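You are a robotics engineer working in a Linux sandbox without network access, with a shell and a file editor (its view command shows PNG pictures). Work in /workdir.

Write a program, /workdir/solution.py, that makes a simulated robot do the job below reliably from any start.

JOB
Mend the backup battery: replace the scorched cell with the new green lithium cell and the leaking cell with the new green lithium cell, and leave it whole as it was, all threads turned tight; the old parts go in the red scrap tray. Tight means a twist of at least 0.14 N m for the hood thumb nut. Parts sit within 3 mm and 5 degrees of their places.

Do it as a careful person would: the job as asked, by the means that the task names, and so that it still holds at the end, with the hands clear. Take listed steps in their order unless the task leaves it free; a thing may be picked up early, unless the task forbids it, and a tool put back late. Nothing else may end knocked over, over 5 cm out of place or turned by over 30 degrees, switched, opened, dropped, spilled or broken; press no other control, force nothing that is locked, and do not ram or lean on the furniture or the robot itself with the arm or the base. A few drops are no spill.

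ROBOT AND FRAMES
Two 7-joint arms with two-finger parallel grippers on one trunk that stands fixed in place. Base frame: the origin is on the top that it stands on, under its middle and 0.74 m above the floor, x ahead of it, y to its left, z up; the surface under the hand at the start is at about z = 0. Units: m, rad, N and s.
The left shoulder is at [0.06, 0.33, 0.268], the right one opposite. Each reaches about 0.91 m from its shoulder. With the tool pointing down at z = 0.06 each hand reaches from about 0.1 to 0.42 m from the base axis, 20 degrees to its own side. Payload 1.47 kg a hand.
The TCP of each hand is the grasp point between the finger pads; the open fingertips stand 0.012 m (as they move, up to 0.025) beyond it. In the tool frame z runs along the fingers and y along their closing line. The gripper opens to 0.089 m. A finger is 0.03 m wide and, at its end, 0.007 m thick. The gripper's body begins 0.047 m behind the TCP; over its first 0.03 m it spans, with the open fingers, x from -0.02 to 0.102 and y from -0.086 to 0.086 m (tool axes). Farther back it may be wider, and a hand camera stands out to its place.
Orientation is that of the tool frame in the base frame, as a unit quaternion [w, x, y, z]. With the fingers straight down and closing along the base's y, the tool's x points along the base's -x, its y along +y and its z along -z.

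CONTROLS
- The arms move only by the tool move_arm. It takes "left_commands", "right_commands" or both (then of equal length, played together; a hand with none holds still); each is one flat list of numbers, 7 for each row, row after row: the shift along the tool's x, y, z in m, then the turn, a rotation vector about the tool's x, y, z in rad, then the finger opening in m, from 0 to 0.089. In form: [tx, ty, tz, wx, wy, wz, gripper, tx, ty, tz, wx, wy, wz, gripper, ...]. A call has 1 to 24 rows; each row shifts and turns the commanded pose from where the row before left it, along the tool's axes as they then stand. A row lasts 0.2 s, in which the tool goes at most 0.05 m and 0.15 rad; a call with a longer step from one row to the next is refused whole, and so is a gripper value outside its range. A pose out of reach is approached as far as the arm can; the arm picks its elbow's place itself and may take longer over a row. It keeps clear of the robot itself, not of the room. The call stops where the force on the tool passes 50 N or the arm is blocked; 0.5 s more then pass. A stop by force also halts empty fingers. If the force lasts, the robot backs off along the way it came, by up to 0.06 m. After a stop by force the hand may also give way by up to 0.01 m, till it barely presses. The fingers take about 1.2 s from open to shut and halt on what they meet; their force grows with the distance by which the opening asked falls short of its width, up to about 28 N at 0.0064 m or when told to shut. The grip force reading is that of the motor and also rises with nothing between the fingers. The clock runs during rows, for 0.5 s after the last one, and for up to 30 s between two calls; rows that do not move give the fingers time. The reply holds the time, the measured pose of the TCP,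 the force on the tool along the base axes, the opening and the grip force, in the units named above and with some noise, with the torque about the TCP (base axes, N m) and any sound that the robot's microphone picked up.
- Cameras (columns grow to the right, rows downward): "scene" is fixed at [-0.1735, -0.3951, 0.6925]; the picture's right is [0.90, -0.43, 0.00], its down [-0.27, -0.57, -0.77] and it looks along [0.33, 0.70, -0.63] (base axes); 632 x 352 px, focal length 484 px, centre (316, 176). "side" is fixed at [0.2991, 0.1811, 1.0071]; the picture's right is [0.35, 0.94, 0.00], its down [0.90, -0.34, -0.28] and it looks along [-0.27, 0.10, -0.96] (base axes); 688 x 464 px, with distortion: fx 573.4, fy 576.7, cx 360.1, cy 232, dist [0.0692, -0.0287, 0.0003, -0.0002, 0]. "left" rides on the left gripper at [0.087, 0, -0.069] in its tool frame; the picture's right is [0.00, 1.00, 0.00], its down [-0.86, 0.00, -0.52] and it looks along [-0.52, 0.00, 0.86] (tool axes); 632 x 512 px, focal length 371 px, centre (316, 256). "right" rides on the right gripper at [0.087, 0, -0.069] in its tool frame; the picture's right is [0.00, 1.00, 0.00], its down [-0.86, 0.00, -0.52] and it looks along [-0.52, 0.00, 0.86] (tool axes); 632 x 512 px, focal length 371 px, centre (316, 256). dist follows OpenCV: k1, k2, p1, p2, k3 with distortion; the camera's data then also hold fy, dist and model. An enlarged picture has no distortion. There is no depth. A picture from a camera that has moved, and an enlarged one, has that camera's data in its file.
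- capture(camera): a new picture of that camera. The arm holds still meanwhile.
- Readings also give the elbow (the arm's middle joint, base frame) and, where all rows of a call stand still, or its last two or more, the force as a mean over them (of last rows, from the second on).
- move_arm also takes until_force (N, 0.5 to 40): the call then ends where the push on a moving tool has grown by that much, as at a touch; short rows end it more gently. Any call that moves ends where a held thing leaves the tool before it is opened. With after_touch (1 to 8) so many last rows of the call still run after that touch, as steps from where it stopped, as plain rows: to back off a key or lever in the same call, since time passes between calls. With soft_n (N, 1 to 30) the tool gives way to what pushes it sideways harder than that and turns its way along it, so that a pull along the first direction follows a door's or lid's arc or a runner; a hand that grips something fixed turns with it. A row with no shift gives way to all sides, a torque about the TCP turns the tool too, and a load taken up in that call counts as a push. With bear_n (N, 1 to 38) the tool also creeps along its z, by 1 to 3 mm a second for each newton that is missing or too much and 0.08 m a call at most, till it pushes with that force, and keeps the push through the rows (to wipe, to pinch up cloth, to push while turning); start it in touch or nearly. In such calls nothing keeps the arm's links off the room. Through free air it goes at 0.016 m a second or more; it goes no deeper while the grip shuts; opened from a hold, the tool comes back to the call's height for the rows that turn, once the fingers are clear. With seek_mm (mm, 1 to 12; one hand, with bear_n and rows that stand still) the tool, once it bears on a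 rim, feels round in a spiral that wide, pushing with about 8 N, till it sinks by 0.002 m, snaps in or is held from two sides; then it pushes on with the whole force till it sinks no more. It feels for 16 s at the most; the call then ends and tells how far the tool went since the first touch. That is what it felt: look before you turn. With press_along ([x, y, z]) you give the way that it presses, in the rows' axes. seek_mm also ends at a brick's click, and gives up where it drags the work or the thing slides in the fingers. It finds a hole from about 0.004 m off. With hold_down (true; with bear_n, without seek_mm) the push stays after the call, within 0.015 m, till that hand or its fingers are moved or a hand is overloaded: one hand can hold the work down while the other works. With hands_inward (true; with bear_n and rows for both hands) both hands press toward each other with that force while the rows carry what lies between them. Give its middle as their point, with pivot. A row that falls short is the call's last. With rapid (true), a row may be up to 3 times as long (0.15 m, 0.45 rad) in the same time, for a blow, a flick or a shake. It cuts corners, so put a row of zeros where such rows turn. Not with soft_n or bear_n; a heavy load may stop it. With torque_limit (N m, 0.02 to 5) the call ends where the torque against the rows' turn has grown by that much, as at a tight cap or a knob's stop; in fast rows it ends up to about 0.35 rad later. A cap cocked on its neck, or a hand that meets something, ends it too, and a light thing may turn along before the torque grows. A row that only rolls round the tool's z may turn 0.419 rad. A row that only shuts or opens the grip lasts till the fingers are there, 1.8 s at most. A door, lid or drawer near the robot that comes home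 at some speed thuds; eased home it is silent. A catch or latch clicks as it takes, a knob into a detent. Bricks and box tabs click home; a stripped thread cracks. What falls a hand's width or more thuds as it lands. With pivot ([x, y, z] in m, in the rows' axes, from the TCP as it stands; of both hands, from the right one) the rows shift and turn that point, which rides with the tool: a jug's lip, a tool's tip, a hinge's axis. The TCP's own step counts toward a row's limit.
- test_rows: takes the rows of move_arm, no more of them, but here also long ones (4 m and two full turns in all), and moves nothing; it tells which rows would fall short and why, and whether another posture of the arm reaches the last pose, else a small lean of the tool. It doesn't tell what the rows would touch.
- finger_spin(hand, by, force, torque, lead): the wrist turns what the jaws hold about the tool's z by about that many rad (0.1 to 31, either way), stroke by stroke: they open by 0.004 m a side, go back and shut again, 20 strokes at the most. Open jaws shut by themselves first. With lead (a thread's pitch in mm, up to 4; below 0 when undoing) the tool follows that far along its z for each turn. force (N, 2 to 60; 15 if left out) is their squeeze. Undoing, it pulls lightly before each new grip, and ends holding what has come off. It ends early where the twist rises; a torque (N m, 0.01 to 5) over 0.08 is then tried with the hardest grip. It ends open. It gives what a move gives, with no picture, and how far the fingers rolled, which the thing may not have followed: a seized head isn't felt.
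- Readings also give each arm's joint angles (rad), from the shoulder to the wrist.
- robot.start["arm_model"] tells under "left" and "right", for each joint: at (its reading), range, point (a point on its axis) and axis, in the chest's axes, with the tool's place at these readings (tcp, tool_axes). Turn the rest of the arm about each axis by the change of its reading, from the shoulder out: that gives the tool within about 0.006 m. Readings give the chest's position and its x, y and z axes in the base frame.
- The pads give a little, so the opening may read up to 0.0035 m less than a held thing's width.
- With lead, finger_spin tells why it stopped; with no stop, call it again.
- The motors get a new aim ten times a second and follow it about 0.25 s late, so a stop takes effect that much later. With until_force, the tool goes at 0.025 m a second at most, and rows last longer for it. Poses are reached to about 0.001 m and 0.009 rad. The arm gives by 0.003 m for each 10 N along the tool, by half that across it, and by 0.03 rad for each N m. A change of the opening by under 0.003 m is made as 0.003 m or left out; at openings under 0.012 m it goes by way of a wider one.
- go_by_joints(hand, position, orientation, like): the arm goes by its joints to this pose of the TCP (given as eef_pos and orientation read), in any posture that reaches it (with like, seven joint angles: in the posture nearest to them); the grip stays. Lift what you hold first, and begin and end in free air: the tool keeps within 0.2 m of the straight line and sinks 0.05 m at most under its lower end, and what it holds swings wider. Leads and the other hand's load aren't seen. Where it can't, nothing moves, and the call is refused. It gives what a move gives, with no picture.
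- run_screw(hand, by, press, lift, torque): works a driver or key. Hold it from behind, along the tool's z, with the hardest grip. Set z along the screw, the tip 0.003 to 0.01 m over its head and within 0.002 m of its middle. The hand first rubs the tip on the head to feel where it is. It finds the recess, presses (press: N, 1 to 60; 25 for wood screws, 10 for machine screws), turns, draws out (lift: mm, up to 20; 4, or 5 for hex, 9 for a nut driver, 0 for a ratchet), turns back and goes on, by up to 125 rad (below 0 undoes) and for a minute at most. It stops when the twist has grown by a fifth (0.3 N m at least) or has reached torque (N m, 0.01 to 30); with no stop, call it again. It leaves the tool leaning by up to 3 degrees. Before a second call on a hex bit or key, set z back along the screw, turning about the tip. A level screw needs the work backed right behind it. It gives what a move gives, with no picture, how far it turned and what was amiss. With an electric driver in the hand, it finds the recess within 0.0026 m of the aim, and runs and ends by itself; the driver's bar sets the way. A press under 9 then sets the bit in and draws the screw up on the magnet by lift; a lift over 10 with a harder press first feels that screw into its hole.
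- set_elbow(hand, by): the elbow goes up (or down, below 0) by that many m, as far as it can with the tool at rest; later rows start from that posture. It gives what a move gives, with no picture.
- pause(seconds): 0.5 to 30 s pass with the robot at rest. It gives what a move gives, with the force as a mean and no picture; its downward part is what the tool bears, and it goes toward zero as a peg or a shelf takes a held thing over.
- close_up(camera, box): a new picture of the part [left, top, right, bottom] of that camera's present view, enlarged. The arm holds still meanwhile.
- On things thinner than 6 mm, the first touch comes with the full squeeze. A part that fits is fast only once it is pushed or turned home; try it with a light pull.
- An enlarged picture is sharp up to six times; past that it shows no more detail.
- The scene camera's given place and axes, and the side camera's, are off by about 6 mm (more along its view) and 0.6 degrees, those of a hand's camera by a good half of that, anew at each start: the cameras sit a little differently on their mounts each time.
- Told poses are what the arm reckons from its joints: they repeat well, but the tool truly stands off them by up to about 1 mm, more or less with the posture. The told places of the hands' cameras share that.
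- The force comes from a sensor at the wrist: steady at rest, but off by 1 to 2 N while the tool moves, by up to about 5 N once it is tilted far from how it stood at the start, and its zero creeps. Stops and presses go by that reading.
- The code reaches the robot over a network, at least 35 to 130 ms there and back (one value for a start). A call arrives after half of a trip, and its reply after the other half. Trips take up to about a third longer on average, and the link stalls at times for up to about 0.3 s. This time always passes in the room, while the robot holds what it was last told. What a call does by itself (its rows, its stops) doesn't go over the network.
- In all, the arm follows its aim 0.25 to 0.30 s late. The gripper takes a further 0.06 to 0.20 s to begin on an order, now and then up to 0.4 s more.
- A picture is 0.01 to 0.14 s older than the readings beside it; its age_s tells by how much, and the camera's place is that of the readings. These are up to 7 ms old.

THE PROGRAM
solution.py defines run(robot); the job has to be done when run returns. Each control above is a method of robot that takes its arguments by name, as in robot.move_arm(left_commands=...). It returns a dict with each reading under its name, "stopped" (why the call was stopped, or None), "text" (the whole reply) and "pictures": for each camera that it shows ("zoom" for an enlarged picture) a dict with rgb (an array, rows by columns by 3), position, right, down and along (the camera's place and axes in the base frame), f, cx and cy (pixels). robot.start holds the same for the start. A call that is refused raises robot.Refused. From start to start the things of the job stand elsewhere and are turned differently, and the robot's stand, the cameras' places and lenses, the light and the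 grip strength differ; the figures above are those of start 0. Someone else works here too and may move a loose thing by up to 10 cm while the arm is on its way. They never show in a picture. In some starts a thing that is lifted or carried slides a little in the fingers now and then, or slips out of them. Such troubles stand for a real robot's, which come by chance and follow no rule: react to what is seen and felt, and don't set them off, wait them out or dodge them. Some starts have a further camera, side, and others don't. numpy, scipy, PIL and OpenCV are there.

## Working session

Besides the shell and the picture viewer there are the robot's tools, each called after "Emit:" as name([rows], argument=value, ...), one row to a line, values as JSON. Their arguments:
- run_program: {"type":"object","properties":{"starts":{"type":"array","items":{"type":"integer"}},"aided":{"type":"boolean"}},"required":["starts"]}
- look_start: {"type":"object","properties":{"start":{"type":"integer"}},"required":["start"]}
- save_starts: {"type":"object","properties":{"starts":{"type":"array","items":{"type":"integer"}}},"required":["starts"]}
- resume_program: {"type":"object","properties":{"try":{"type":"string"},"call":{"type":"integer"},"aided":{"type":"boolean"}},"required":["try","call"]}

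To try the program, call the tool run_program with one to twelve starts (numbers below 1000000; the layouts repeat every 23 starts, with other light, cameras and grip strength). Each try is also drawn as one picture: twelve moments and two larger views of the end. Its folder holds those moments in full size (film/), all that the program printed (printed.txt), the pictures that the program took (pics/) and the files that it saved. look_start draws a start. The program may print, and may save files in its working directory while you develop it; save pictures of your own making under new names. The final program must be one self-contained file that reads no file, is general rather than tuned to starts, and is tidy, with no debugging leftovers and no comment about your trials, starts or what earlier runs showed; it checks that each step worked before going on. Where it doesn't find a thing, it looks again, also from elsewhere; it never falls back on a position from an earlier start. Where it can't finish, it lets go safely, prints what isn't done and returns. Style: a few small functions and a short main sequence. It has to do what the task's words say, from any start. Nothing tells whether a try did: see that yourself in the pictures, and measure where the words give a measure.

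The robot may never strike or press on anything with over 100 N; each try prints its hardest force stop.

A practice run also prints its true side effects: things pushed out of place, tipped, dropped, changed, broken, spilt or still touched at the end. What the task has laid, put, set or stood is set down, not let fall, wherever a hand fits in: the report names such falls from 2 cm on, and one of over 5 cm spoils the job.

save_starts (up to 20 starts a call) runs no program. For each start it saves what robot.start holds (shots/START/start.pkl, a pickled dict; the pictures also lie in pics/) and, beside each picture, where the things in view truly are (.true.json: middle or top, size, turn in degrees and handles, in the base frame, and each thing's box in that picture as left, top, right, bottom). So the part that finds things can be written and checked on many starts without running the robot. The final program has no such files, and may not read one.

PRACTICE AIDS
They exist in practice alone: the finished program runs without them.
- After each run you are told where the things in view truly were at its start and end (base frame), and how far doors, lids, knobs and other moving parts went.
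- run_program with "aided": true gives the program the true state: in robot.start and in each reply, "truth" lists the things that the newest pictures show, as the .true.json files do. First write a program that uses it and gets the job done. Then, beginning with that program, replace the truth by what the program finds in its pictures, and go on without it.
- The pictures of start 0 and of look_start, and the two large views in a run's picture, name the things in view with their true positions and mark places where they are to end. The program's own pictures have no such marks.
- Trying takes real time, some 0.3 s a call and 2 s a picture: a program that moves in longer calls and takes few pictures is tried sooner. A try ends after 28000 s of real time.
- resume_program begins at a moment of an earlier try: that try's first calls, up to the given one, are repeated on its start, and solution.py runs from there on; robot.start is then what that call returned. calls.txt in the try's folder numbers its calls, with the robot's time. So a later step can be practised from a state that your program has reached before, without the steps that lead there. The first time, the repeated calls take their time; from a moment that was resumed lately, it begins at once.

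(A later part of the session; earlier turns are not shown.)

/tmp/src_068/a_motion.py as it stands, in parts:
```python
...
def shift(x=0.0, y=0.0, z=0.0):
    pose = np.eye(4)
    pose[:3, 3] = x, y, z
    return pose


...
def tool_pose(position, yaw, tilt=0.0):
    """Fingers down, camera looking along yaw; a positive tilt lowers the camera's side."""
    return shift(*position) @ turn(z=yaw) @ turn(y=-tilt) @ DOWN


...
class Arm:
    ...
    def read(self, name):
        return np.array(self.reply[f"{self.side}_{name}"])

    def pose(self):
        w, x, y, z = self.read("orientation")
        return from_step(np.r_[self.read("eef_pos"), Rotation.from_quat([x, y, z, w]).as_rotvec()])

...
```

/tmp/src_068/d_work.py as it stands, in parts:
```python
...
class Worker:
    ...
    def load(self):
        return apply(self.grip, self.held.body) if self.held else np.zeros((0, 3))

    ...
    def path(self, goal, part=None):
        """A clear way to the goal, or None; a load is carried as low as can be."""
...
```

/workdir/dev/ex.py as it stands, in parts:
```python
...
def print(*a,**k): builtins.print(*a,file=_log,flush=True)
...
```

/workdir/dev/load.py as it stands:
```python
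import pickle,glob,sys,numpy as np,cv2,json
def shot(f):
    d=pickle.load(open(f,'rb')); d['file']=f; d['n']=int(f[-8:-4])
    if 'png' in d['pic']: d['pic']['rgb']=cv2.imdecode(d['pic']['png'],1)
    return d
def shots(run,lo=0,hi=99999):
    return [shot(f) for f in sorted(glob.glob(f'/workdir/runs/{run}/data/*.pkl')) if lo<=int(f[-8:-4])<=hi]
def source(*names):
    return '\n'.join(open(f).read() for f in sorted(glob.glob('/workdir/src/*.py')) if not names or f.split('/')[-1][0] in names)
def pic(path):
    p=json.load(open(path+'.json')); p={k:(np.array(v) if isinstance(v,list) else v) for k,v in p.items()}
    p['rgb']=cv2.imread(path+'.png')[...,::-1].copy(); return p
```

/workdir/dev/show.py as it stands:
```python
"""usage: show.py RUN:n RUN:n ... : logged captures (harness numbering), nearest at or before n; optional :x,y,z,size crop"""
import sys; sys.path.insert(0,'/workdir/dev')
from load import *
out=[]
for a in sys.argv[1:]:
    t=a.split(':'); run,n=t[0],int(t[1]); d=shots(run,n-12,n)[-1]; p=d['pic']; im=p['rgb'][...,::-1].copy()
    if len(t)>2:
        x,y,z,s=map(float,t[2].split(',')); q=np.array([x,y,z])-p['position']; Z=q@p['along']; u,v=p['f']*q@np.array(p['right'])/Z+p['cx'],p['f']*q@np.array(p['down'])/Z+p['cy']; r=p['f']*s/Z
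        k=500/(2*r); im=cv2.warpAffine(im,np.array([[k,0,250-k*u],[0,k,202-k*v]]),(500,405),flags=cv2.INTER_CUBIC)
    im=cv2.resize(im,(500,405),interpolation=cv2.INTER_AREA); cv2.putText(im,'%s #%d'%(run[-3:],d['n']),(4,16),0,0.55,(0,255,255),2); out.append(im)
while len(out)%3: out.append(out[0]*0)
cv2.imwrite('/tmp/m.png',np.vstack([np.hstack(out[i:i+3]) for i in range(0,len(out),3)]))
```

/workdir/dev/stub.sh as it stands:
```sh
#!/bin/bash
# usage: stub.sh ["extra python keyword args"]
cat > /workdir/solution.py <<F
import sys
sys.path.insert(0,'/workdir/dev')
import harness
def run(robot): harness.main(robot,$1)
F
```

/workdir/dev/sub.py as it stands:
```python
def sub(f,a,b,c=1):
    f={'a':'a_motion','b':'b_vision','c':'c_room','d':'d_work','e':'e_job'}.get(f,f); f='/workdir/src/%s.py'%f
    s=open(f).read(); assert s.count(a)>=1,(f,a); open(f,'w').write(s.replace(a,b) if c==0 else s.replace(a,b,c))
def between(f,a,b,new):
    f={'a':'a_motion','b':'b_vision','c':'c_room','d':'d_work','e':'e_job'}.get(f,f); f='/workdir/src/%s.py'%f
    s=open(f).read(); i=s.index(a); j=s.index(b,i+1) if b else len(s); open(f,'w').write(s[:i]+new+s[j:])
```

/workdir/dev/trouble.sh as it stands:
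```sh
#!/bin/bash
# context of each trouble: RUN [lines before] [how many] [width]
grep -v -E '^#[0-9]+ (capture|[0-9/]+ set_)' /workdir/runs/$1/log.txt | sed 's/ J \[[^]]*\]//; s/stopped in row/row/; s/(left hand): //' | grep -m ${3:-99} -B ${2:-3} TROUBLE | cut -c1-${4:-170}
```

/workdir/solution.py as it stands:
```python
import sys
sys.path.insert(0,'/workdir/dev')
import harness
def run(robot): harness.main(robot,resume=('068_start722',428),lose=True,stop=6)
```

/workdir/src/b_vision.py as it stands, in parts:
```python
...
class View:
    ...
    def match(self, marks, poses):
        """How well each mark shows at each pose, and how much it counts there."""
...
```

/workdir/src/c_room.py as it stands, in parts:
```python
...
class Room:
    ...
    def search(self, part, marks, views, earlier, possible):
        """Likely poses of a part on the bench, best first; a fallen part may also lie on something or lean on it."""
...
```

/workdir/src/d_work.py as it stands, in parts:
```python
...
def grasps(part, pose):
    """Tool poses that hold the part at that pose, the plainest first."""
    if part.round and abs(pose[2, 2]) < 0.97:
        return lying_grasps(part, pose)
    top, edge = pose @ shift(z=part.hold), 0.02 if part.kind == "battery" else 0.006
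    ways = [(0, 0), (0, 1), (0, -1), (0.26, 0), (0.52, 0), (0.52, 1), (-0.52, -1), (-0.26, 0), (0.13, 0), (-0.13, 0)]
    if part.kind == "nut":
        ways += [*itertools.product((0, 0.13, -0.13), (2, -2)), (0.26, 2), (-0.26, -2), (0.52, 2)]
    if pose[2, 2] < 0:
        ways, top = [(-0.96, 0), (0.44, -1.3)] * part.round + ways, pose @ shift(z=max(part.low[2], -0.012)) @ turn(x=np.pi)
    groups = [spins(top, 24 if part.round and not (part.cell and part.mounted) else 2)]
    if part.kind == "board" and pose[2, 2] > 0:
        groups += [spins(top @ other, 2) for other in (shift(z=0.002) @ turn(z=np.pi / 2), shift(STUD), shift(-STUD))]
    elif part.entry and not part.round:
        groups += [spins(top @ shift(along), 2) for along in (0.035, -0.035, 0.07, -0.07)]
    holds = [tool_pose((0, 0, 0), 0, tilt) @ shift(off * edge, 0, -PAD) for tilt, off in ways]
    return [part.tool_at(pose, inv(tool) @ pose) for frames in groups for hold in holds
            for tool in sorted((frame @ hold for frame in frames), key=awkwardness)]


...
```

Emit:
resume_program(try="068_start722", call=428, aided=true)

```text
start 722: the program ran to its end; ended at 1142 s after 512 calls; force stops 0; side effects: pb terminal six tipped; pb terminal six was pushed out of place; picture: runs/069_start722/film.png
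truly, at the start (base frame, m): backup battery base middle [0.083, 0.149, 0.054], turned -106.0 degrees; green lithium cell middle [0.235, 0.35, 0.033], turned 143.0 degrees; green lithium cell middle [0.189, 0.41, 0.039], turned -130.0 degrees; red contact board middle [0.083, 0.149, 0.083], turned -106.0 degrees; grey battery hood middle [0.083, 0.149, 0.082], turned -106.0 degrees; hood thumb nut middle [0.103, 0.221, 0.1], turned -106.0 degrees; hood thumb nut middle [0.063, 0.078, 0.1], turned -106.0 degrees; red scrap tray top [0.268, -0.038, 0.004], turned 68.0 degrees; battery leaflet middle [0.5, 0.107, 0.133], turned -94.0 degrees; blue cloth middle [0.43, 0.475, 0.022], its own corners [[0.35, 0.515, 0.009], [0.375, 0.485, 0.001], [0.477, 0.376, 0.001], [0.423, 0.557, 0.006]], 21% lying open; new cell holder middle [0.167, 0.4, 0.01], turned -81.0 degrees; red scrap tray middle [0.268, -0.038, 0.014], turned -112.0 degrees; six pole terminal middle [0.188, 0.252, 0.011], turned -92.0 degrees; teal t-shirt middle [0.479, -0.233, 0.035], its own corners (two of the hem, then the upper outer ends) [[0.56, -0.237, 0.002], [0.484, -0.256, 0.001], [0.463, -0.134, 0.001], [0.54, -0.306, 0.003]], the middle of its top edge [0.387, -0.18, 0.002], 17% lying open
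truly, at the end (base frame, m): backup battery base middle [0.177, 0.112, 0.054], turned -128.0 degrees; green lithium cell middle [0.205, 0.147, 0.043], turned -128.0 degrees; green lithium cell middle [0.235, 0.35, 0.033], turned 143.0 degrees; green lithium cell middle [0.168, 0.1, 0.043], turned -128.0 degrees; green lithium cell middle [0.189, 0.41, 0.039], turned -130.0 degrees; red contact board middle [0.151, 0.215, 0.044], turned -48.0 degrees; grey battery hood middle [0.333, 0.268, 0.012], turned -83.0 degrees; hood thumb nut middle [0.297, 0.123, 0.007], turned 69.0 degrees; hood thumb nut middle [0.14, -0.033, 0.007], turned -8.0 degrees; scorched cell middle [0.187, 0.124, 0.043], turned -128.0 degrees; leaking cell middle [0.15, 0.076, 0.043], turned -128.0 degrees; red scrap tray top [0.268, -0.038, 0.004], turned 68.0 degrees; folded teal t-shirt middle [0.293, -0.461, 0.031], turned -89.0 degrees; six pole terminal middle [0.167, 0.253, 0.008], turned -92.0 degrees; folded teal t-shirt middle [0.301, -0.456, 0.01], turned -91.0 degrees; new cell holder middle [0.167, 0.4, 0.01], turned -81.0 degrees
take off board: the fingers missed the board
take off board: the fingers missed the board
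take off board: the fingers missed the board
take off board: the fingers missed the board
take off board: the fingers missed the board
take off board: the fingers missed the board
take off board: the fingers missed the board
take off board: the fingers missed the board
Not done: 'take off board' and the steps after it.
```

```bash
cd /workdir && dev/trouble.sh 069_start722 12 2 170 | grep -v "tumbled"; grep -n "capture" runs/069_start722/log.txt | sed -n '11,16p'
```

```text
confirm board 0.633 [-0.26 1.46 0.53] [0.1600 0.2011 0.0421] 133.937
#477 546/47 move l 1  p [0.1581, 0.2016, 0.122] F [0.1, -0.4, 0.7] Tz 0.01 w 0.0375 
#479 549/48 move l 13  p [0.1555, 0.2056, 0.1221] F [0.0, -0.4, 0.6] Tz 0.01 w 0.0375 
#481 553/49 move l 6 {'until_force': 4} p [0.1562, 0.2057, 0.0684] F [-0.2, -0.4, 0.7] Tz 0.01 w 0.0381 
#482 554/50 move l 2  p [0.1563, 0.2057, 0.0684] F [-0.2, -0.5, 0.9] Tz 0.01 w 0.0381 
   arrived [0.32 -0.42 -0.48 -3.37 0.50 -1.00]
   between 0.633
#484 556/51 move l 1  p [0.1563, 0.2057, 0.0685] F [-0.1, -0.4, 1.3] Tz 0.0 w 0.0381 
TROUBLE the fingers missed the board 
--
confirm board 0.618 [-0.21 1.31 -0.20] [0.1599 0.2023 0.0414] 133.514
#540 627/91 move l 1  p [0.1586, 0.2035, 0.1204] F [-0.2, -0.6, 0.9] Tz 0.01 w 0.0375 
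#542 630/92 move l 13  p [0.1561, 0.2071, 0.1198] F [-0.9, -0.4, 0.8] Tz 0.01 w 0.0375 
#544 634/94 move l 6 {'until_force': 4} p [0.1562, 0.2057, 0.0675] F [-0.3, -0.6, 1.0] Tz 0.01 w 0.0381 
#545 635/95 move l 2  p [0.1562, 0.2058, 0.0675] F [-0.6, -0.7, 0.8] Tz 0.0 w 0.0381 
   arrived [1.16 0.39 -0.31 2.95 0.73 -3.20]
   between 0.481
#547 637/96 move l 1  p [0.1562, 0.2058, 0.0677] F [-0.6, -0.5, 1.5] Tz 0.0 w 0.0375 
TROUBLE the fingers missed the board 
47:#468 capture
50:#472 capture
52:#475 capture
64:#483 capture
77:#495 capture
80:#499 capture
```

```bash
cd /workdir && python3 dev/show.py 069_start722:472 069_start722:483 069_start722:546
```

```text
(no output)
```

View /tmp/m.png

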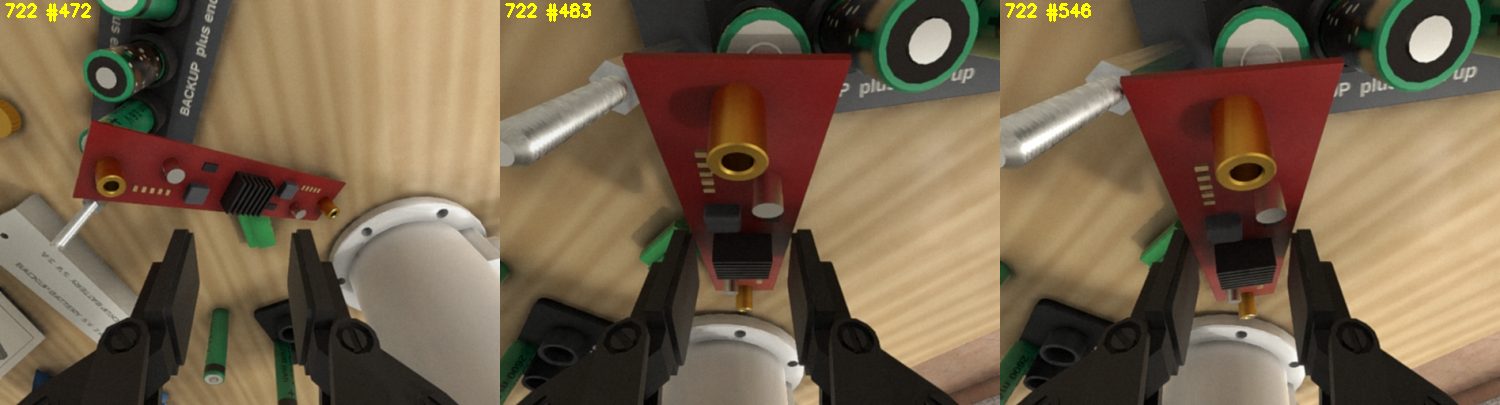

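```bash
cd /workdir && export PYTHONPATH=dev:$PYTHONPATH && python3 - <<'E'
from sub import *
sub('d','''    holds = [tool_pose((0, 0, 0), 0, tilt) @ shift(off * edge, 0, -PAD) for tilt, off in ways]
''','''    corner = 0.012 * (part.kind == "board" and pose[2, 2] > 0)
    holds = [tool_pose((0, 0, corner * abs(tilt)), 0, tilt) @ shift(off * edge, 0, -PAD) for tilt, off in ways]
''')
E
```

```text
(no output)
```

Emit:
resume_program(try="068_start722", call=428, aided=true)

```text
start 722: the program ran to its end; ended at 579 s after 75 calls; force stops 0; side effects: pb terminal six tipped; pb terminal six was pushed out of place; picture: runs/070_start722/film.png
truly, at the start (base frame, m): backup battery base middle [0.083, 0.149, 0.054], turned -106.0 degrees; green lithium cell middle [0.235, 0.35, 0.033], turned 143.0 degrees; green lithium cell middle [0.189, 0.41, 0.039], turned -130.0 degrees; red contact board middle [0.083, 0.149, 0.083], turned -106.0 degrees; grey battery hood middle [0.083, 0.149, 0.082], turned -106.0 degrees; hood thumb nut middle [0.103, 0.221, 0.1], turned -106.0 degrees; hood thumb nut middle [0.063, 0.078, 0.1], turned -106.0 degrees; red scrap tray top [0.268, -0.038, 0.004], turned 68.0 degrees; battery leaflet middle [0.5, 0.107, 0.133], turned -94.0 degrees; blue cloth middle [0.43, 0.475, 0.022], its own corners [[0.35, 0.515, 0.009], [0.375, 0.485, 0.001], [0.477, 0.376, 0.001], [0.423, 0.557, 0.006]], 21% lying open; new cell holder middle [0.167, 0.4, 0.01], turned -81.0 degrees; red scrap tray middle [0.268, -0.038, 0.014], turned -112.0 degrees; six pole terminal middle [0.188, 0.252, 0.011], turned -92.0 degrees; teal t-shirt middle [0.479, -0.233, 0.035], its own corners (two of the hem, then the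 upper outer ends) [[0.56, -0.237, 0.002], [0.484, -0.256, 0.001], [0.463, -0.134, 0.001], [0.54, -0.306, 0.003]], the middle of its top edge [0.387, -0.18, 0.002], 17% lying open
truly, at the end (base frame, m): backup battery base middle [0.177, 0.112, 0.054], turned -128.0 degrees; green lithium cell middle [0.205, 0.147, 0.043], turned -128.0 degrees; green lithium cell middle [0.235, 0.35, 0.033], turned 143.0 degrees; green lithium cell middle [0.168, 0.1, 0.043], turned -128.0 degrees; green lithium cell middle [0.189, 0.41, 0.039], turned -130.0 degrees; red contact board middle [0.261, 0.471, 0.008], turned 134.0 degrees; grey battery hood middle [0.333, 0.268, 0.012], turned -83.0 degrees; hood thumb nut middle [0.297, 0.123, 0.007], turned 69.0 degrees; hood thumb nut middle [0.14, -0.033, 0.007], turned -8.0 degrees; scorched cell middle [0.187, 0.124, 0.043], turned -128.0 degrees; leaking cell middle [0.15, 0.076, 0.043], turned -128.0 degrees; red scrap tray top [0.268, -0.038, 0.004], turned 68.0 degrees; new cell holder middle [0.167, 0.4, 0.01], turned -81.0 degrees; blue cloth middle [0.43, 0.475, 0.022], its own corners [[0.35, 0.515, 0.009], [0.375, 0.485, 0.001], [0.477, 0.376, 0.001], [0.423, 0.557, 0.006]], 21% lying open; six pole terminal middle [0.167, 0.253, 0.008], turned -92.0 degrees; folded teal t-shirt middle [0.293, -0.461, 0.031], turned -89.0 degrees
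```

```bash
cd /workdir && dev/stub.sh "slips=['board','board','nut','nut','new cell']"
```

```text
(no output)
```

Emit:
run_program(starts=[728,730,731,734,735,736,738,745], aided=true)

```text
start 728: the program ran to its end; ended at 2200 s after 1690 calls; force stops 0; side effects: pb terminal six tipped; pb terminal six was pushed out of place; picture: runs/071_start728/film.png
truly, at the start (base frame, m): backup battery base middle [0.281, 0.09, 0.054], turned -72.0 degrees; green lithium cell middle [0.267, 0.133, 0.043], turned -72.0 degrees; green lithium cell middle [0.15, 0.251, 0.009], turned -79.0 degrees; green lithium cell middle [0.286, 0.076, 0.043], turned -72.0 degrees; green lithium cell middle [0.25, 0.392, 0.009], turned 165.0 degrees; grey battery hood middle [0.281, 0.09, 0.082], turned -72.0 degrees; hood thumb nut middle [0.258, 0.161, 0.1], turned -72.0 degrees; hood thumb nut middle [0.304, 0.02, 0.1], turned -72.0 degrees; scorched cell middle [0.276, 0.104, 0.043], turned -72.0 degrees; leaking cell middle [0.295, 0.047, 0.043], turned -72.0 degrees; red scrap tray top [0.236, -0.091, 0.004], turned 87.0 degrees; battery leaflet middle [0.478, 0.089, 0.133], turned -95.0 degrees; blue cloth middle [0.431, 0.425, 0.022], its own corners [[0.35, 0.464, 0.009], [0.375, 0.434, 0.001], [0.477, 0.326, 0.001], [0.423, 0.507, 0.006]], 21% lying open; red scrap tray middle [0.236, -0.091, 0.014], turned -93.0 degrees; teal t-shirt middle [0.479, -0.283, 0.035], its own corners (two of the hem, then the upper outer ends) [[0.56, -0.288, 0.002], [0.484, -0.306, 0.001], [0.463, -0.185, 0.001], [0.54, -0.356, 0.003]], the middle of its top edge [0.387, -0.231, 0.002], 17% lying open; six pole terminal middle [0.188, 0.202, 0.011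], turned -92.0 degrees
truly, at the end (base frame, m): backup battery base middle [0.281, 0.09, 0.054], turned -73.0 degrees; green lithium cell middle [0.269, 0.133, 0.043], turned -73.0 degrees; green lithium cell middle [0.295, 0.046, 0.043], turned 137.0 degrees; green lithium cell middle [0.286, 0.076, 0.043], turned -73.0 degrees; green lithium cell middle [0.277, 0.104, 0.043], turned 25.0 degrees; red contact board middle [0.281, 0.089, 0.083], turned -73.0 degrees; grey battery hood middle [0.281, 0.089, 0.082], turned -73.0 degrees; hood thumb nut middle [0.26, 0.161, 0.1], turned -46.0 degrees; hood thumb nut middle [0.303, 0.019, 0.1], turned -161.0 degrees; scorched cell middle [0.237, -0.072, 0.037], turned -90.0 degrees; leaking cell middle [0.26, -0.092, 0.037], turned -60.0 degrees; red scrap tray top [0.236, -0.092, 0.004], turned 88.0 degrees; six pole terminal middle [0.171, 0.207, 0.008], turned -113.0 degrees; folded teal t-shirt middle [0.293, -0.511, 0.031], turned -89.0 degrees; new cell holder middle [0.216, 0.309, 0.01], turned -96.0 degrees; folded teal t-shirt middle [0.301, -0.506, 0.01], turned -91.0 degrees
stand up spares: the new cell has left the fingers
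take off nut: the nut has left the fingers
take off nut: the nut has left the fingers
take off board: the board has left the fingers
take off board: the board has left the fingers
The battery is mended.

start 730: the program ran to its end; ended at 2031 s after 1511 calls; force stops 0; side effects: pb terminal six tipped; pb terminal six was pushed out of place; picture: runs/071_start730/film.png
truly, at the start (base frame, m): backup battery base middle [0.288, 0.159, 0.054], turned -91.0 degrees; green lithium cell middle [0.289, 0.204, 0.043], turned -91.0 degrees; green lithium cell middle [0.192, 0.228, 0.009], turned 118.0 degrees; green lithium cell middle [0.288, 0.144, 0.043], turned -91.0 degrees; green lithium cell middle [0.241, 0.288, 0.009], turned 16.0 degrees; red contact board middle [0.288, 0.159, 0.083], turned -91.0 degrees; grey battery hood middle [0.288, 0.159, 0.082], turned -91.0 degrees; hood thumb nut middle [0.289, 0.233, 0.1], turned -91.0 degrees; hood thumb nut middle [0.287, 0.085, 0.1], turned -91.0 degrees; scorched cell middle [0.288, 0.174, 0.043], turned -91.0 degrees; red scrap tray top [0.135, -0.041, 0.004], turned -176.0 degrees; battery leaflet middle [0.438, 0.059, 0.133], turned -90.0 degrees; blue cloth middle [0.43, 0.425, 0.022], its own corners [[0.35, 0.465, 0.009], [0.375, 0.435, 0.001], [0.477, 0.326, 0.001], [0.423, 0.507, 0.006]], 21% lying open; six pole terminal middle [0.192, 0.194, 0.011], turned -95.0 degrees; new cell holder middle [0.209, 0.365, 0.01], turned -74.0 degrees; red scrap tray middle [0.135, -0.041, 0.014], turned 4.0 degrees
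truly, at the end (base frame, m): backup battery base middle [0.288, 0.161, 0.054], turned -91.0 degrees; green lithium cell middle [0.289, 0.206, 0.043], turned -92.0 degrees; green lithium cell middle [0.287, 0.115, 0.043], turned 51.0 degrees; green lithium cell middle [0.288, 0.176, 0.043], turned 60.0 degrees; red contact board middle [0.288, 0.161, 0.083], turned -91.0 degrees; grey battery hood middle [0.288, 0.16, 0.082], turned -91.0 degrees; hood thumb nut middle [0.289, 0.235, 0.1], turned 131.0 degrees; hood thumb nut middle [0.287, 0.087, 0.1], turned 60.0 degrees; scorched cell middle [0.133, -0.016, 0.037], turned -90.0 degrees; leaking cell middle [0.153, -0.039, 0.037], turned -60.0 degrees; red scrap tray top [0.135, -0.041, 0.004], turned -176.0 degrees; folded teal t-shirt middle [0.293, -0.511, 0.031], turned -89.0 degrees; six pole terminal middle [0.191, 0.177, 0.008], turned -106.0 degrees; new cell holder middle [0.209, 0.365, 0.01], turned -74.0 degrees; folded teal t-shirt middle [0.302, -0.506, 0.01], turned -91.0 degrees; battery leaflet middle [0.438, 0.059, 0.133], turned -90.0 degrees
stand up spares: the new cell has left the fingers
take off nut: the nut has left the fingers
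take off nut: the nut has left the fingers
take off board: the board has left the fingers
take off board: the board has left the fingers
The battery is mended.

start 731: the program ran to its end; ended at 2509 s after 2023 calls; force stops 0; side effects: none; picture: runs/071_start731/film.png
truly, at the start (base frame, m): backup battery base middle [0.111, 0.163, 0.054], turned -114.0 degrees; green lithium cell middle [0.111, 0.462, 0.009], turned 85.0 degrees; green lithium cell middle [0.236, 0.473, 0.033], turned 112.0 degrees; grey battery hood middle [0.111, 0.163, 0.082], turned -114.0 degrees; hood thumb nut middle [0.141, 0.231, 0.1], turned -114.0 degrees; hood thumb nut middle [0.081, 0.095, 0.1], turned -114.0 degrees; red scrap tray top [0.203, -0.029, 0.004], turned 87.0 degrees; battery leaflet middle [0.464, 0.165, 0.133], turned -94.0 degrees; blue cloth middle [0.431, 0.525, 0.022], its own corners [[0.35, 0.564, 0.009], [0.375, 0.534, 0.001], [0.477, 0.426, 0.001], [0.423, 0.607, 0.006]], 21% lying open; teal t-shirt middle [0.479, -0.183, 0.035], its own corners (two of the hem, then the upper outer ends) [[0.56, -0.188, 0.002], [0.484, -0.206, 0.001], [0.463, -0.085, 0.001], [0.54, -0.256, 0.003]], the middle of its top edge [0.387, -0.131, 0.002], 17% lying open; red scrap tray middle [0.203, -0.029, 0.014], turned -93.0 degrees; new cell holder middle [0.183, 0.419, 0.01], turned -95.0 degrees; relay box middle [0.228, -0.198, 0.013], turned -90.0 degrees
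truly, at the end (base frame, m): backup battery base middle [0.11, 0.163, 0.054], turned -114.0 degrees; green lithium cell middle [0.116, 0.176, 0.043], turned 33.0 degrees; green lithium cell middle [0.092, 0.122, 0.043], turned 72.0 degrees; grey battery hood middle [0.11, 0.163, 0.082], turned -114.0 degrees; hood thumb nut middle [0.14, 0.231, 0.1], turned -163.0 degrees; hood thumb nut middle [0.08, 0.095, 0.1], turned 30.0 degrees; scorched cell middle [0.203, -0.009, 0.037], turned -96.0 degrees; leaking cell middle [0.225, -0.03, 0.037], turned -60.0 degrees; red scrap tray top [0.203, -0.029, 0.004], turned 87.0 degrees; folded teal t-shirt middle [0.293, -0.411, 0.031], turned -89.0 degrees; folded teal t-shirt middle [0.301, -0.406, 0.01], turned -91.0 degrees; six pole terminal middle [0.188, 0.302, 0.011], turned -92.0 degrees; red scrap tray middle [0.203, -0.029, 0.014], turned -93.0 degrees; purple gel jar middle [0.048, -0.098, 0.023], turned -11.0 degrees; relay box middle [0.228, -0.198, 0.013], turned -90.0 degrees; new cell holder middle [0.183, 0.419, 0.01], turned -95.0 degrees
mount new cell: the new cell has left the fingers
mount new cell: the new cell has left the fingers
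mount board: the board has left the fingers
mount board: the arm stopped: stopped in row 10 (left hand): the force on the tool changed by as much as was asked
mount board: the arm stopped: stopped in row 10 (left hand): the force on the tool changed by as much as was asked
mount board: the arm stopped: stopped in row 13 (left hand): the force on the tool changed by as much as was asked
mount board: the board has left the fingers
mount nut: the nut has left the fingers
mount nut: the nut has left the fingers
The battery is mended.

start 734: the program ran to its end; ended at 1708 s after 1367 calls; force stops 0; side effects: none; picture: runs/071_start734/film.png
truly, at the start (base frame, m): backup battery base middle [0.111, 0.162, 0.054], turned -81.0 degrees; green lithium cell middle [0.104, 0.207, 0.043], turned -81.0 degrees; green lithium cell middle [0.226, 0.397, 0.033], turned 171.0 degrees; green lithium cell middle [0.113, 0.147, 0.043], turned -81.0 degrees; green lithium cell middle [0.227, 0.279, 0.033], turned 66.0 degrees; red contact board middle [0.111, 0.162, 0.083], turned -81.0 degrees; grey battery hood middle [0.111, 0.162, 0.082], turned -81.0 degrees; hood thumb nut middle [0.1, 0.235, 0.1], turned -81.0 degrees; hood thumb nut middle [0.122, 0.089, 0.1], turned -81.0 degrees; scorched cell middle [0.109, 0.177, 0.043], turned -81.0 degrees; leaking cell middle [0.118, 0.118, 0.043], turned -81.0 degrees; red scrap tray top [0.221, -0.12, 0.004], turned 152.0 degrees; battery leaflet middle [0.448, 0.078, 0.133], turned -85.0 degrees; blue cloth middle [0.43, 0.425, 0.022], its own corners [[0.35, 0.465, 0.009], [0.375, 0.435, 0.001], [0.477, 0.326, 0.001], [0.423, 0.507, 0.006]], 21% lying open; red scrap tray middle [0.221, -0.12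, 0.014], turned -28.0 degrees; six pole terminal middle [0.188, 0.202, 0.011], turned -92.0 degrees
truly, at the end (base frame, m): backup battery base middle [0.108, 0.162, 0.054], turned -82.0 degrees; green lithium cell middle [0.102, 0.207, 0.043], turned -82.0 degrees; green lithium cell middle [0.115, 0.117, 0.043], turned -52.0 degrees; green lithium cell middle [0.111, 0.147, 0.043], turned -82.0 degrees; green lithium cell middle [0.106, 0.177, 0.043], turned 3.0 degrees; red contact board middle [0.108, 0.162, 0.083], turned -82.0 degrees; grey battery hood middle [0.109, 0.162, 0.082], turned -82.0 degrees; hood thumb nut middle [0.098, 0.236, 0.1], turned 80.0 degrees; hood thumb nut middle [0.119, 0.089, 0.1], turned -88.0 degrees; scorched cell middle [0.233, -0.099, 0.037], turned -90.0 degrees; leaking cell middle [0.239, -0.13, 0.037], turned -90.0 degrees; red scrap tray top [0.221, -0.12, 0.004], turned 152.0 degrees; six pole terminal middle [0.188, 0.202, 0.011], turned -92.0 degrees; folded teal t-shirt middle [0.293, -0.511, 0.031], turned -89.0 degrees; folded teal t-shirt middle [0.302, -0.506, 0.01], turned -91.0 degrees; relay box middle [0.228, -0.298, 0.013], turned -90.0 degrees
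mount new cell: the new cell has left the fingers
mount nut: the nut has left the fingers
mount nut: the nut has left the fingers
The battery is mended.

start 735: the program ran to its end; ended at 2057 s after 1634 calls; force stops 0; side effects: none; picture: runs/071_start735/film.png
truly, at the start (base frame, m): backup battery base middle [0.278, 0.083, 0.054], turned -82.0 degrees; green lithium cell middle [0.272, 0.128, 0.043], turned -82.0 degrees; green lithium cell middle [0.13, 0.259, 0.009], turned -84.0 degrees; green lithium cell middle [0.28, 0.069, 0.043], turned -82.0 degrees; green lithium cell middle [0.261, 0.347, 0.009], turned -91.0 degrees; red contact board middle [0.278, 0.083, 0.083], turned -82.0 degrees; grey battery hood middle [0.278, 0.083, 0.082], turned -82.0 degrees; hood thumb nut middle [0.268, 0.157, 0.1], turned -82.0 degrees; hood thumb nut middle [0.288, 0.01, 0.1], turned -82.0 degrees; scorched cell middle [0.276, 0.098, 0.043], turned -82.0 degrees; leaking cell middle [0.284, 0.039, 0.043], turned -82.0 degrees; red scrap tray top [0.135, -0.054, 0.004], turned -16.0 degrees; battery leaflet middle [0.448, 0.048, 0.133], turned -90.0 degrees; blue cloth middle [0.43, 0.425, 0.022], its own corners [[0.35, 0.465, 0.009], [0.375, 0.435, 0.001], [0.477, 0.326, 0.001], [0.423, 0.507, 0.006]], 21% lying open; teal t-shirt middle [0.479, -0.283, 0.035], its own corners (two of the hem, then the upper outer ends) [[0.56, -0.287, 0.002], [0.484, -0.306, 0.001], [0.463, -0.184, 0.001], [0.54, -0.356, 0.003]], the middle of its top edge [0.387, -0.23, 0.002], 17% lying open; new cell holder middle [0.198, 0.304, 0.01], turned -91.0 degrees
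truly, at the end (base frame, m): backup battery base middle [0.279, 0.083, 0.054], turned -83.0 degrees; green lithium cell middle [0.273, 0.128, 0.043], turned -83.0 degrees; green lithium cell middle [0.285, 0.038, 0.043], turned 36.0 degrees; green lithium cell middle [0.281, 0.068, 0.043], turned -83.0 degrees; green lithium cell middle [0.277, 0.097, 0.043], turned -61.0 degrees; red contact board middle [0.279, 0.082, 0.083], turned -83.0 degrees; grey battery hood middle [0.279, 0.082, 0.082], turned -83.0 degrees; hood thumb nut middle [0.27, 0.156, 0.1], turned 156.0 degrees; hood thumb nut middle [0.288, 0.009, 0.1], turned 110.0 degrees; scorched cell middle [0.141, -0.028, 0.037], turned -90.0 degrees; leaking cell middle [0.153, -0.059, 0.037], turned -90.0 degrees; red scrap tray top [0.135, -0.054, 0.004], turned -16.0 degrees; six pole terminal middle [0.188, 0.202, 0.011], turned -92.0 degrees; folded teal t-shirt middle [0.293, -0.511, 0.031], turned -89.0 degrees; new cell holder middle [0.197, 0.305, 0.01], turned -90.0 degrees; folded teal t-shirt middle [0.302, -0.506, 0.01], turned -91.0 degrees
take off nut: the nut has left the fingers
take off nut: the nut has left the fingers
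take off nut: the arm stopped: out of reach
mount new cell: the new cell has left the fingers
The battery is mended.

start 736: the program ran to its end; ended at 921 s after 733 calls; force stops 0; side effects: none; picture: runs/071_start736/film.png
truly, at the start (base frame, m): backup battery base middle [0.161, 0.168, 0.054], turned -100.0 degrees; green lithium cell middle [0.169, 0.212, 0.043], turned -100.0 degrees; green lithium cell middle [0.207, 0.379, 0.033], turned 14.0 degrees; green lithium cell middle [0.158, 0.153, 0.043], turned -100.0 degrees; green lithium cell middle [0.131, 0.492, 0.033], turned -34.0 degrees; red contact board middle [0.161, 0.168, 0.083], turned -100.0 degrees; grey battery hood middle [0.161, 0.168, 0.082], turned -100.0 degrees; hood thumb nut middle [0.174, 0.241, 0.1], turned -100.0 degrees; hood thumb nut middle [0.148, 0.095, 0.1], turned -100.0 degrees; scorched cell middle [0.163, 0.183, 0.043], turned -100.0 degrees; leaking cell middle [0.153, 0.124, 0.043], turned -100.0 degrees; red scrap tray top [0.232, -0.02, 0.004], turned 86.0 degrees; battery leaflet middle [0.428, 0.209, 0.133], turned -91.0 degrees; blue cloth middle [0.431, 0.525, 0.022], its own corners [[0.35, 0.564, 0.009], [0.375, 0.534, 0.001], [0.477, 0.426, 0.001], [0.423, 0.607, 0.006]], 21% lying open; red scrap tray middle [0.232, -0.02, 0.014], turned -94.0 degrees; new cell holder middle [0.225, 0.473, 0.01], turned -83.0 degrees
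truly, at the end (base frame, m): backup battery base middle [0.247, 0.172, 0.054], turned -79.0 degrees; green lithium cell middle [0.238, 0.216, 0.043], turned -79.0 degrees; green lithium cell middle [0.207, 0.379, 0.033], turned 14.0 degrees; green lithium cell middle [0.25, 0.157, 0.043], turned -79.0 degrees; green lithium cell middle [0.131, 0.492, 0.033], turned -34.0 degrees; red contact board middle [0.309, 0.211, 0.008], turned -92.0 degrees; grey battery hood middle [0.079, 0.099, 0.012], turned -78.0 degrees; hood thumb nut middle [0.273, 0.316, 0.007], turned 176.0 degrees; hood thumb nut middle [0.152, 0.099, 0.007], turned 86.0 degrees; scorched cell middle [0.244, 0.186, 0.043], turned -79.0 degrees; leaking cell middle [0.256, 0.128, 0.043], turned -79.0 degrees; red scrap tray top [0.232, -0.02, 0.004], turned 86.0 degrees; folded teal t-shirt middle [0.293, -0.411, 0.031], turned -89.0 degrees; relay box middle [0.228, -0.198, 0.013], turned -90.0 degrees; red scrap tray middle [0.232, -0.02, 0.014], turned -94.0 degrees; folded teal t-shirt middle [0.301, -0.406, 0.01], turned -91.0 degrees
take off board: the board has left the fingers
take off board: the board is out of reach
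take off board: the board is out of reach
take off board: the board is out of reach
take off board: the board is out of reach
take off board: the board is out of reach
take off board: the board is out of reach
take off board: the board is out of reach
Not done: 'take off board' and the steps after it.

start 738: the program ran to its end; ended at 2092 s after 1500 calls; force stops 0; side effects: none; picture: runs/071_start738/film.png
truly, at the start (base frame, m): backup battery base middle [0.13, 0.164, 0.054], turned -124.0 degrees; green lithium cell middle [0.235, 0.429, 0.033], turned 74.0 degrees; green lithium cell middle [0.25, 0.497, 0.033], turned 134.0 degrees; grey battery hood middle [0.13, 0.164, 0.082], turned -124.0 degrees; hood thumb nut middle [0.172, 0.225, 0.1], turned -124.0 degrees; hood thumb nut middle [0.089, 0.103, 0.1], turned -124.0 degrees; red scrap tray top [0.193, -0.03, 0.004], turned 100.0 degrees; battery leaflet middle [0.429, 0.158, 0.133], turned -97.0 degrees; red scrap tray middle [0.193, -0.03, 0.014], turned -80.0 degrees; teal t-shirt middle [0.479, -0.183, 0.035], its own corners (two of the hem, then the upper outer ends) [[0.56, -0.187, 0.002], [0.484, -0.206, 0.001], [0.463, -0.084, 0.001], [0.54, -0.256, 0.003]], the middle of its top edge [0.387, -0.13, 0.002], 17% lying open; blue cloth middle [0.43, 0.525, 0.022], its own corners [[0.35, 0.565, 0.009], [0.375, 0.535, 0.001], [0.477, 0.426, 0.001], [0.423, 0.607, 0.006]], 21% lying open; relay box middle [0.228, -0.198, 0.013], turned -90.0 degrees; six pole terminal middle [0.188, 0.302, 0.011], turned -92.0 degrees; new cell holder middle [0.166, 0.405, 0.01], turned -68.0 degrees; purple gel jar middle [0.048, -0.098, 0.023], turned -11.0 degrees
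truly, at the end (base frame, m): backup battery base middle [0.197, 0.139, 0.054], turned -149.0 degrees; green lithium cell middle [0.236, 0.162, 0.043], turned -150.0 degrees; green lithium cell middle [0.211, 0.147, 0.043], turned 91.0 degrees; green lithium cell middle [0.185, 0.131, 0.043], turned -149.0 degrees; green lithium cell middle [0.159, 0.116, 0.043], turned -45.0 degrees; grey battery hood middle [0.198, 0.139, 0.083], turned -149.0 degrees; hood thumb nut middle [0.304, 0.202, 0.007], turned -73.0 degrees; hood thumb nut middle [0.247, 0.074, 0.007], turned -4.0 degrees; scorched cell middle [0.19, -0.01, 0.037], turned 90.0 degrees; leaking cell middle [0.198, -0.049, 0.037], turned -90.0 degrees; red scrap tray top [0.193, -0.03, 0.004], turned 100.0 degrees; folded teal t-shirt middle [0.293, -0.411, 0.031], turned -89.0 degrees; relay box middle [0.228, -0.198, 0.013], turned -90.0 degrees; folded teal t-shirt middle [0.301, -0.406, 0.01], turned -91.0 degrees; red scrap tray middle [0.193, -0.03, 0.014], turned -80.0 degrees; teal t-shirt middle [0.479, -0.183, 0.035], its own corners (two of the hem, then the upper outer ends) [[0.56, -0.187, 0.002], [0.484, -0.206, 0.001], [0.463, -0.084, 0.001], [0.54, -0.256, 0.003]], the middle of its top edge [0.387, -0.13, 0.002], 17% lying open
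take off nut: the nut has left the fingers
take off nut: the nut has left the fingers
mount new cell: the new cell has left the fingers
mount board: the board has left the fingers
mount board: the board has left the fingers
mount hood: the arm stopped: stopped in row 2 (left hand): the arm was blocked (arm near the robot's body)
mount hood: the arm stopped: stopped in row 5 (left hand): the arm was blocked (arm near the robot's body)
mount nut: the nut is out of reach
mount nut: the nut is out of reach
mount nut: the nut is out of reach
mount nut: the nut is out of reach
mount nut: the nut is out of reach
mount nut: the nut is out of reach
mount nut: the nut is out of reach
mount nut: the nut is out of reach
Not done: 'mount nut' and the steps after it.

start 745: the program ran to its end; ended at 1640 s after 1454 calls; force stops 0; side effects: pb terminal six tipped; pb terminal six was pushed out of place; picture: runs/071_start745/film.png
truly, at the start (base frame, m): backup battery base middle [0.083, 0.149, 0.054], turned -106.0 degrees; green lithium cell middle [0.095, 0.193, 0.043], turned -106.0 degrees; green lithium cell middle [0.235, 0.35, 0.033], turned 143.0 degrees; green lithium cell middle [0.079, 0.135, 0.043], turned -106.0 degrees; green lithium cell middle [0.189, 0.41, 0.039], turned -130.0 degrees; red contact board middle [0.083, 0.149, 0.083], turned -106.0 degrees; grey battery hood middle [0.083, 0.149, 0.082], turned -106.0 degrees; hood thumb nut middle [0.103, 0.221, 0.1], turned -106.0 degrees; hood thumb nut middle [0.063, 0.078, 0.1], turned -106.0 degrees; scorched cell middle [0.087, 0.164, 0.043], turned -106.0 degrees; leaking cell middle [0.071, 0.106, 0.043], turned -106.0 degrees; red scrap tray top [0.268, -0.038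, 0.004], turned 68.0 degrees; battery leaflet middle [0.5, 0.107, 0.133], turned -94.0 degrees; blue cloth middle [0.43, 0.475, 0.022], its own corners [[0.35, 0.515, 0.009], [0.375, 0.485, 0.001], [0.477, 0.376, 0.001], [0.423, 0.557, 0.006]], 21% lying open; red scrap tray middle [0.268, -0.038, 0.014], turned -112.0 degrees; teal t-shirt middle [0.479, -0.233, 0.035], its own corners (two of the hem, then the upper outer ends) [[0.56, -0.237, 0.002], [0.484, -0.256, 0.001], [0.463, -0.134, 0.001], [0.54, -0.306, 0.003]], the middle of its top edge [0.387, -0.18, 0.002], 17% lying open
truly, at the end (base frame, m): backup battery base middle [0.085, 0.152, 0.054], turned -105.0 degrees; green lithium cell middle [0.097, 0.195, 0.043], turned -105.0 degrees; green lithium cell middle [0.073, 0.109, 0.043], turned 31.0 degrees; green lithium cell middle [0.081, 0.138, 0.043], turned -105.0 degrees; green lithium cell middle [0.089, 0.167, 0.043], turned -145.0 degrees; red contact board middle [0.085, 0.152, 0.083], turned -106.0 degrees; grey battery hood middle [0.085, 0.152, 0.082], turned -105.0 degrees; hood thumb nut middle [0.105, 0.224, 0.1], turned 11.0 degrees; hood thumb nut middle [0.065, 0.081, 0.1], turned 51.0 degrees; scorched cell middle [0.245, -0.029, 0.037], turned -90.0 degrees; leaking cell middle [0.26, -0.056, 0.037], turned -72.0 degrees; red scrap tray top [0.268, -0.038, 0.004], turned 68.0 degrees; folded teal t-shirt middle [0.293, -0.461, 0.031], turned -89.0 degrees; folded teal t-shirt middle [0.301, -0.456, 0.01], turned -91.0 degrees; six pole terminal middle [0.208, 0.324, 0.008], turned -127.0 degrees; relay box middle [0.228, -0.248, 0.013], turned -90.0 degrees
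take off nut: the nut has left the fingers
take off nut: the nut is not where it should be
take off nut: the nut has left the fingers
mount new cell: the new cell has left the fingers
The battery is mended.
```

```bash
cd /workdir && cat > dev/knock.py <<'E'
"""for each drop: where, distance to the terminal, and whether the terminal changed afterwards"""
import sys,re,glob,pickle,numpy as np
for f in sorted(sum((glob.glob(f'/workdir/runs/{a}*/log.txt') for a in sys.argv[1:]),[])):
    run=f[:-8]; T=[]
    for p in sorted(glob.glob(run+'/data/*.pkl')):
        d=pickle.load(open(p,'rb'))
        for o in d['truth'] or []:
            if 'terminal' in o['name']: T.append((int(p[-8:-4]),np.array(o['centre']),o))
    if not T: continue
    n=0; drops=[]
    for l in open(f):
        m=re.match(r'#(\d+) ',l)
        if m: n=int(m.group(1))
        m=re.match(r'INJECT slip (.*) \[(.*)\]',l)
        if m: drops.append((n,m.group(1),np.array(m.group(2).split(),float)))
        if 'left the tool' in l and 'STOP' in l: drops.append((n,'natural',np.array(eval(re.search(r' p (\[[^]]*\])',l).group(1)))))
    for n,k,p in drops:
        a=[t for t in T if t[0]<n]; b=[t for t in T if t[0]>n]
        if a and b: print(run[-12:],k.ljust(9),'z %.2f'%p[2],'d %.0f'%(np.linalg.norm(p[:2]-a[-1][1][:2])*1000),'HIT %.0f'%(np.linalg.norm(a[-1][1]-b[0][1])*1000)+' tipped'*int(b[0][1][2]<a[-1][1][2]-0.002) if np.linalg.norm(a[-1][1]-b[0][1])>0.002 else '')
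print(T[0][2],T[-1][2])
E
python3 dev/knock.py 068 071 | sort -k6 -n -t' ' | awk '{print}' > /tmp/k.txt; python3 - <<'E'
import re
L=open('/tmp/k.txt').read().splitlines()
print([l for l in L if l.startswith('{')][0])
L=[l for l in L if ' d ' in l]; L.sort(key=lambda l:int(re.search(r' d (\d+)',l).group(1))); print('\n'.join(l[4:] for l in L))
E
```

```text
{'name': 'six pole terminal', 'centre': [0.188, 0.252, 0.011], 'size': [0.034, 0.015, 0.022], 'yaw': -92.0, 'tilt': 0, 'foot_top_z': [0.0, 0.022]} {'name': 'six pole terminal', 'centre': [0.208, 0.324, 0.008], 'size': [0.034, 0.015, 0.022], 'yaw': -127.0, 'tilt': 90, 'foot_top_z': [0.0, 0.015]}
start745 new cell  z 0.19 d 55 HIT 72 tipped
start707 new cell  z 0.15 d 56 HIT 21 tipped
start734 nut       z 0.06 d 64 
start722 natural   z 0.15 d 65 HIT 21 tipped
start731 nut       z 0.15 d 69 
start707 natural   z 0.16 d 69 HIT 22
start745 nut       z 0.15 d 70 
start730 new cell  z 0.15 d 75 HIT 15 tipped
start731 nut       z 0.14 d 76 
start738 nut       z 0.09 d 77 
start735 nut       z 0.15 d 88 
start715 old cell  z 0.12 d 88 HIT 26 tipped
start728 nut       z 0.14 d 96 
start730 board     z 0.19 d 107 HIT 5
start738 new cell  z 0.16 d 111 
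start728 board     z 0.15 d 114 
start736 board     z 0.15 d 114 
start708 new cell  z 0.16 d 120 
start731 new cell  z 0.14 d 123 
start738 nut       z 0.15 d 125 
start738 board     z 0.08 d 140 
start730 nut       z 0.20 d 151 
start730 nut       z 0.12 d 158 
start735 new cell  z 0.16 d 158 
start728 board     z 0.14 d 164 HIT 18 tipped
start734 new cell  z 0.15 d 170 
start734 nut       z 0.15 d 178 
start731 board     z 0.15 d 181 
start707 old cell  z 0.11 d 186 
start708 old cell  z 0.17 d 190 
start728 nut       z 0.11 d 197 
start704 new cell  z 0.09 d 201 
start707 old cell  z 0.11 d 211 
start728 new cell  z 0.23 d 213 
start731 board     z 0.15 d 222 
start715 old cell  z 0.16 d 223 
start730 board     z 0.10 d 235 
start701 old cell  z 0.19 d 243 
start738 board     z 0.15 d 247 
start731 natural   z 0.09 d 250 
start704 old cell  z 0.19 d 254 
start745 nut       z 0.23 d 292 
start713 old cell  z 0.13 d 293 
start713 old cell  z 0.13 d 294 
start735 nut       z 0.09 d 312 
start708 old cell  z 0.11 d 313 
start704 old cell  z 0.11 d 327 
```

```bash
cd /workdir && python3 - <<'E'
import pickle,glob,cv2,numpy as np
out=[]
for r in sorted(glob.glob('runs/071_start*')):
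    s=pickle.load(open(r+'/data/after_00.pk','rb')); h=s['heights'][:150,60:280]
    im=cv2.applyColorMap(np.uint8(np.clip(h/0.12,0,1)*255),cv2.COLORMAP_JET); im[h==0]=255
    for q in s['parts']:
        if q['pose'] is not None:
            P=q['body']@q['pose'][:3,:3].T+q['pose'][:3,3]; I=np.round((P[:,:2]-(-0.1,-0.5))/0.004).astype(int)-(0,60); ok=(I[:,0]<150)&(I[:,1]<220)&(I>=0).all(1); im[I[ok,0],I[ok,1]]=(150,150,150)
    im=cv2.resize(im[::-1,::-1],None,fx=1.7,fy=1.7,interpolation=0); cv2.putText(im,r[-3:],(4,16),0,0.55,(0,0,0),2); out.append(im)
cv2.imwrite('/tmp/m.png',np.vstack([np.hstack(out[i:i+4]) for i in (0,4)]))
E
python3 dev/show.py 071_start734:20:0.188,0.202,0.01,0.04 >/dev/null; cp /tmp/m.png /tmp/m2.png; python3 - <<'E'
import sys; sys.path.insert(0,'/workdir/dev')
import pickle,glob,cv2,numpy as np
from load import *
out=[]
for r in sorted(glob.glob('/workdir/runs/071_start*')):
    s=pickle.load(open(r+'/data/after_00.pk','rb')); h=s['heights'][:150,60:280]
    im=cv2.applyColorMap(np.uint8(np.clip(h/0.12,0,1)*255),cv2.COLORMAP_JET); im[h==0]=255
    for q in s['parts']:
        if q['pose'] is not None:
            P=q['body']@q['pose'][:3,:3].T+q['pose'][:3,3]; I=np.round((P[:,:2]-(-0.1,-0.5))/0.004).astype(int)-(0,60); ok=(I[:,0]<150)&(I[:,1]<220)&(I>=0).all(1); im[I[ok,0],I[ok,1]]=(150,150,150)
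    im=cv2.resize(im[::-1,::-1],None,fx=1.7,fy=1.7,interpolation=0); cv2.putText(im,r[-3:],(4,16),0,0.55,(0,0,0),2); out.append(im)
top=np.vstack([np.hstack(out[i:i+4]) for i in (0,4)])
C=[]
for r in ('071_start728','071_start730','071_start745','071_start738'):
    for f in sorted(glob.glob(f'/workdir/runs/{r}/data/*.pkl')):
        d=pickle.load(open(f,'rb'))
        for o in d['truth'] or []:
            if 'terminal' in o['name']:
                p=d['pic']; q=np.array(o['centre'])-p['position']; Z=q@p['along']; u,v=p['f']*q@np.array(p['right'])/Z+p['cx'],p['f']*q@np.array(p['down'])/Z+p['cy']
                if 70<u<560 and 70<v<290: C.append((Z,f,u,v,o['tilt']))
C.sort(); row=[]
for tilt in (0,1):
    cc=[c for c in C if (c[4]>45)==tilt][:16:2]; ims=[]
    for Z,f,u,v,t in cc:
        im=shot(f)['pic']['rgb'][...,::-1]; k=187/(371*0.06/Z); ims.append(cv2.warpAffine(im,np.array([[k,0,93-k*u],[0,k,93-k*v]]),(187,187),flags=cv2.INTER_CUBIC))
    row.append(np.hstack(ims))
cv2.imwrite('/tmp/m.png',np.vstack([top]+[cv2.resize(x,(top.shape[1],187)) for x in row]))
E
```

```text
(no output)
```

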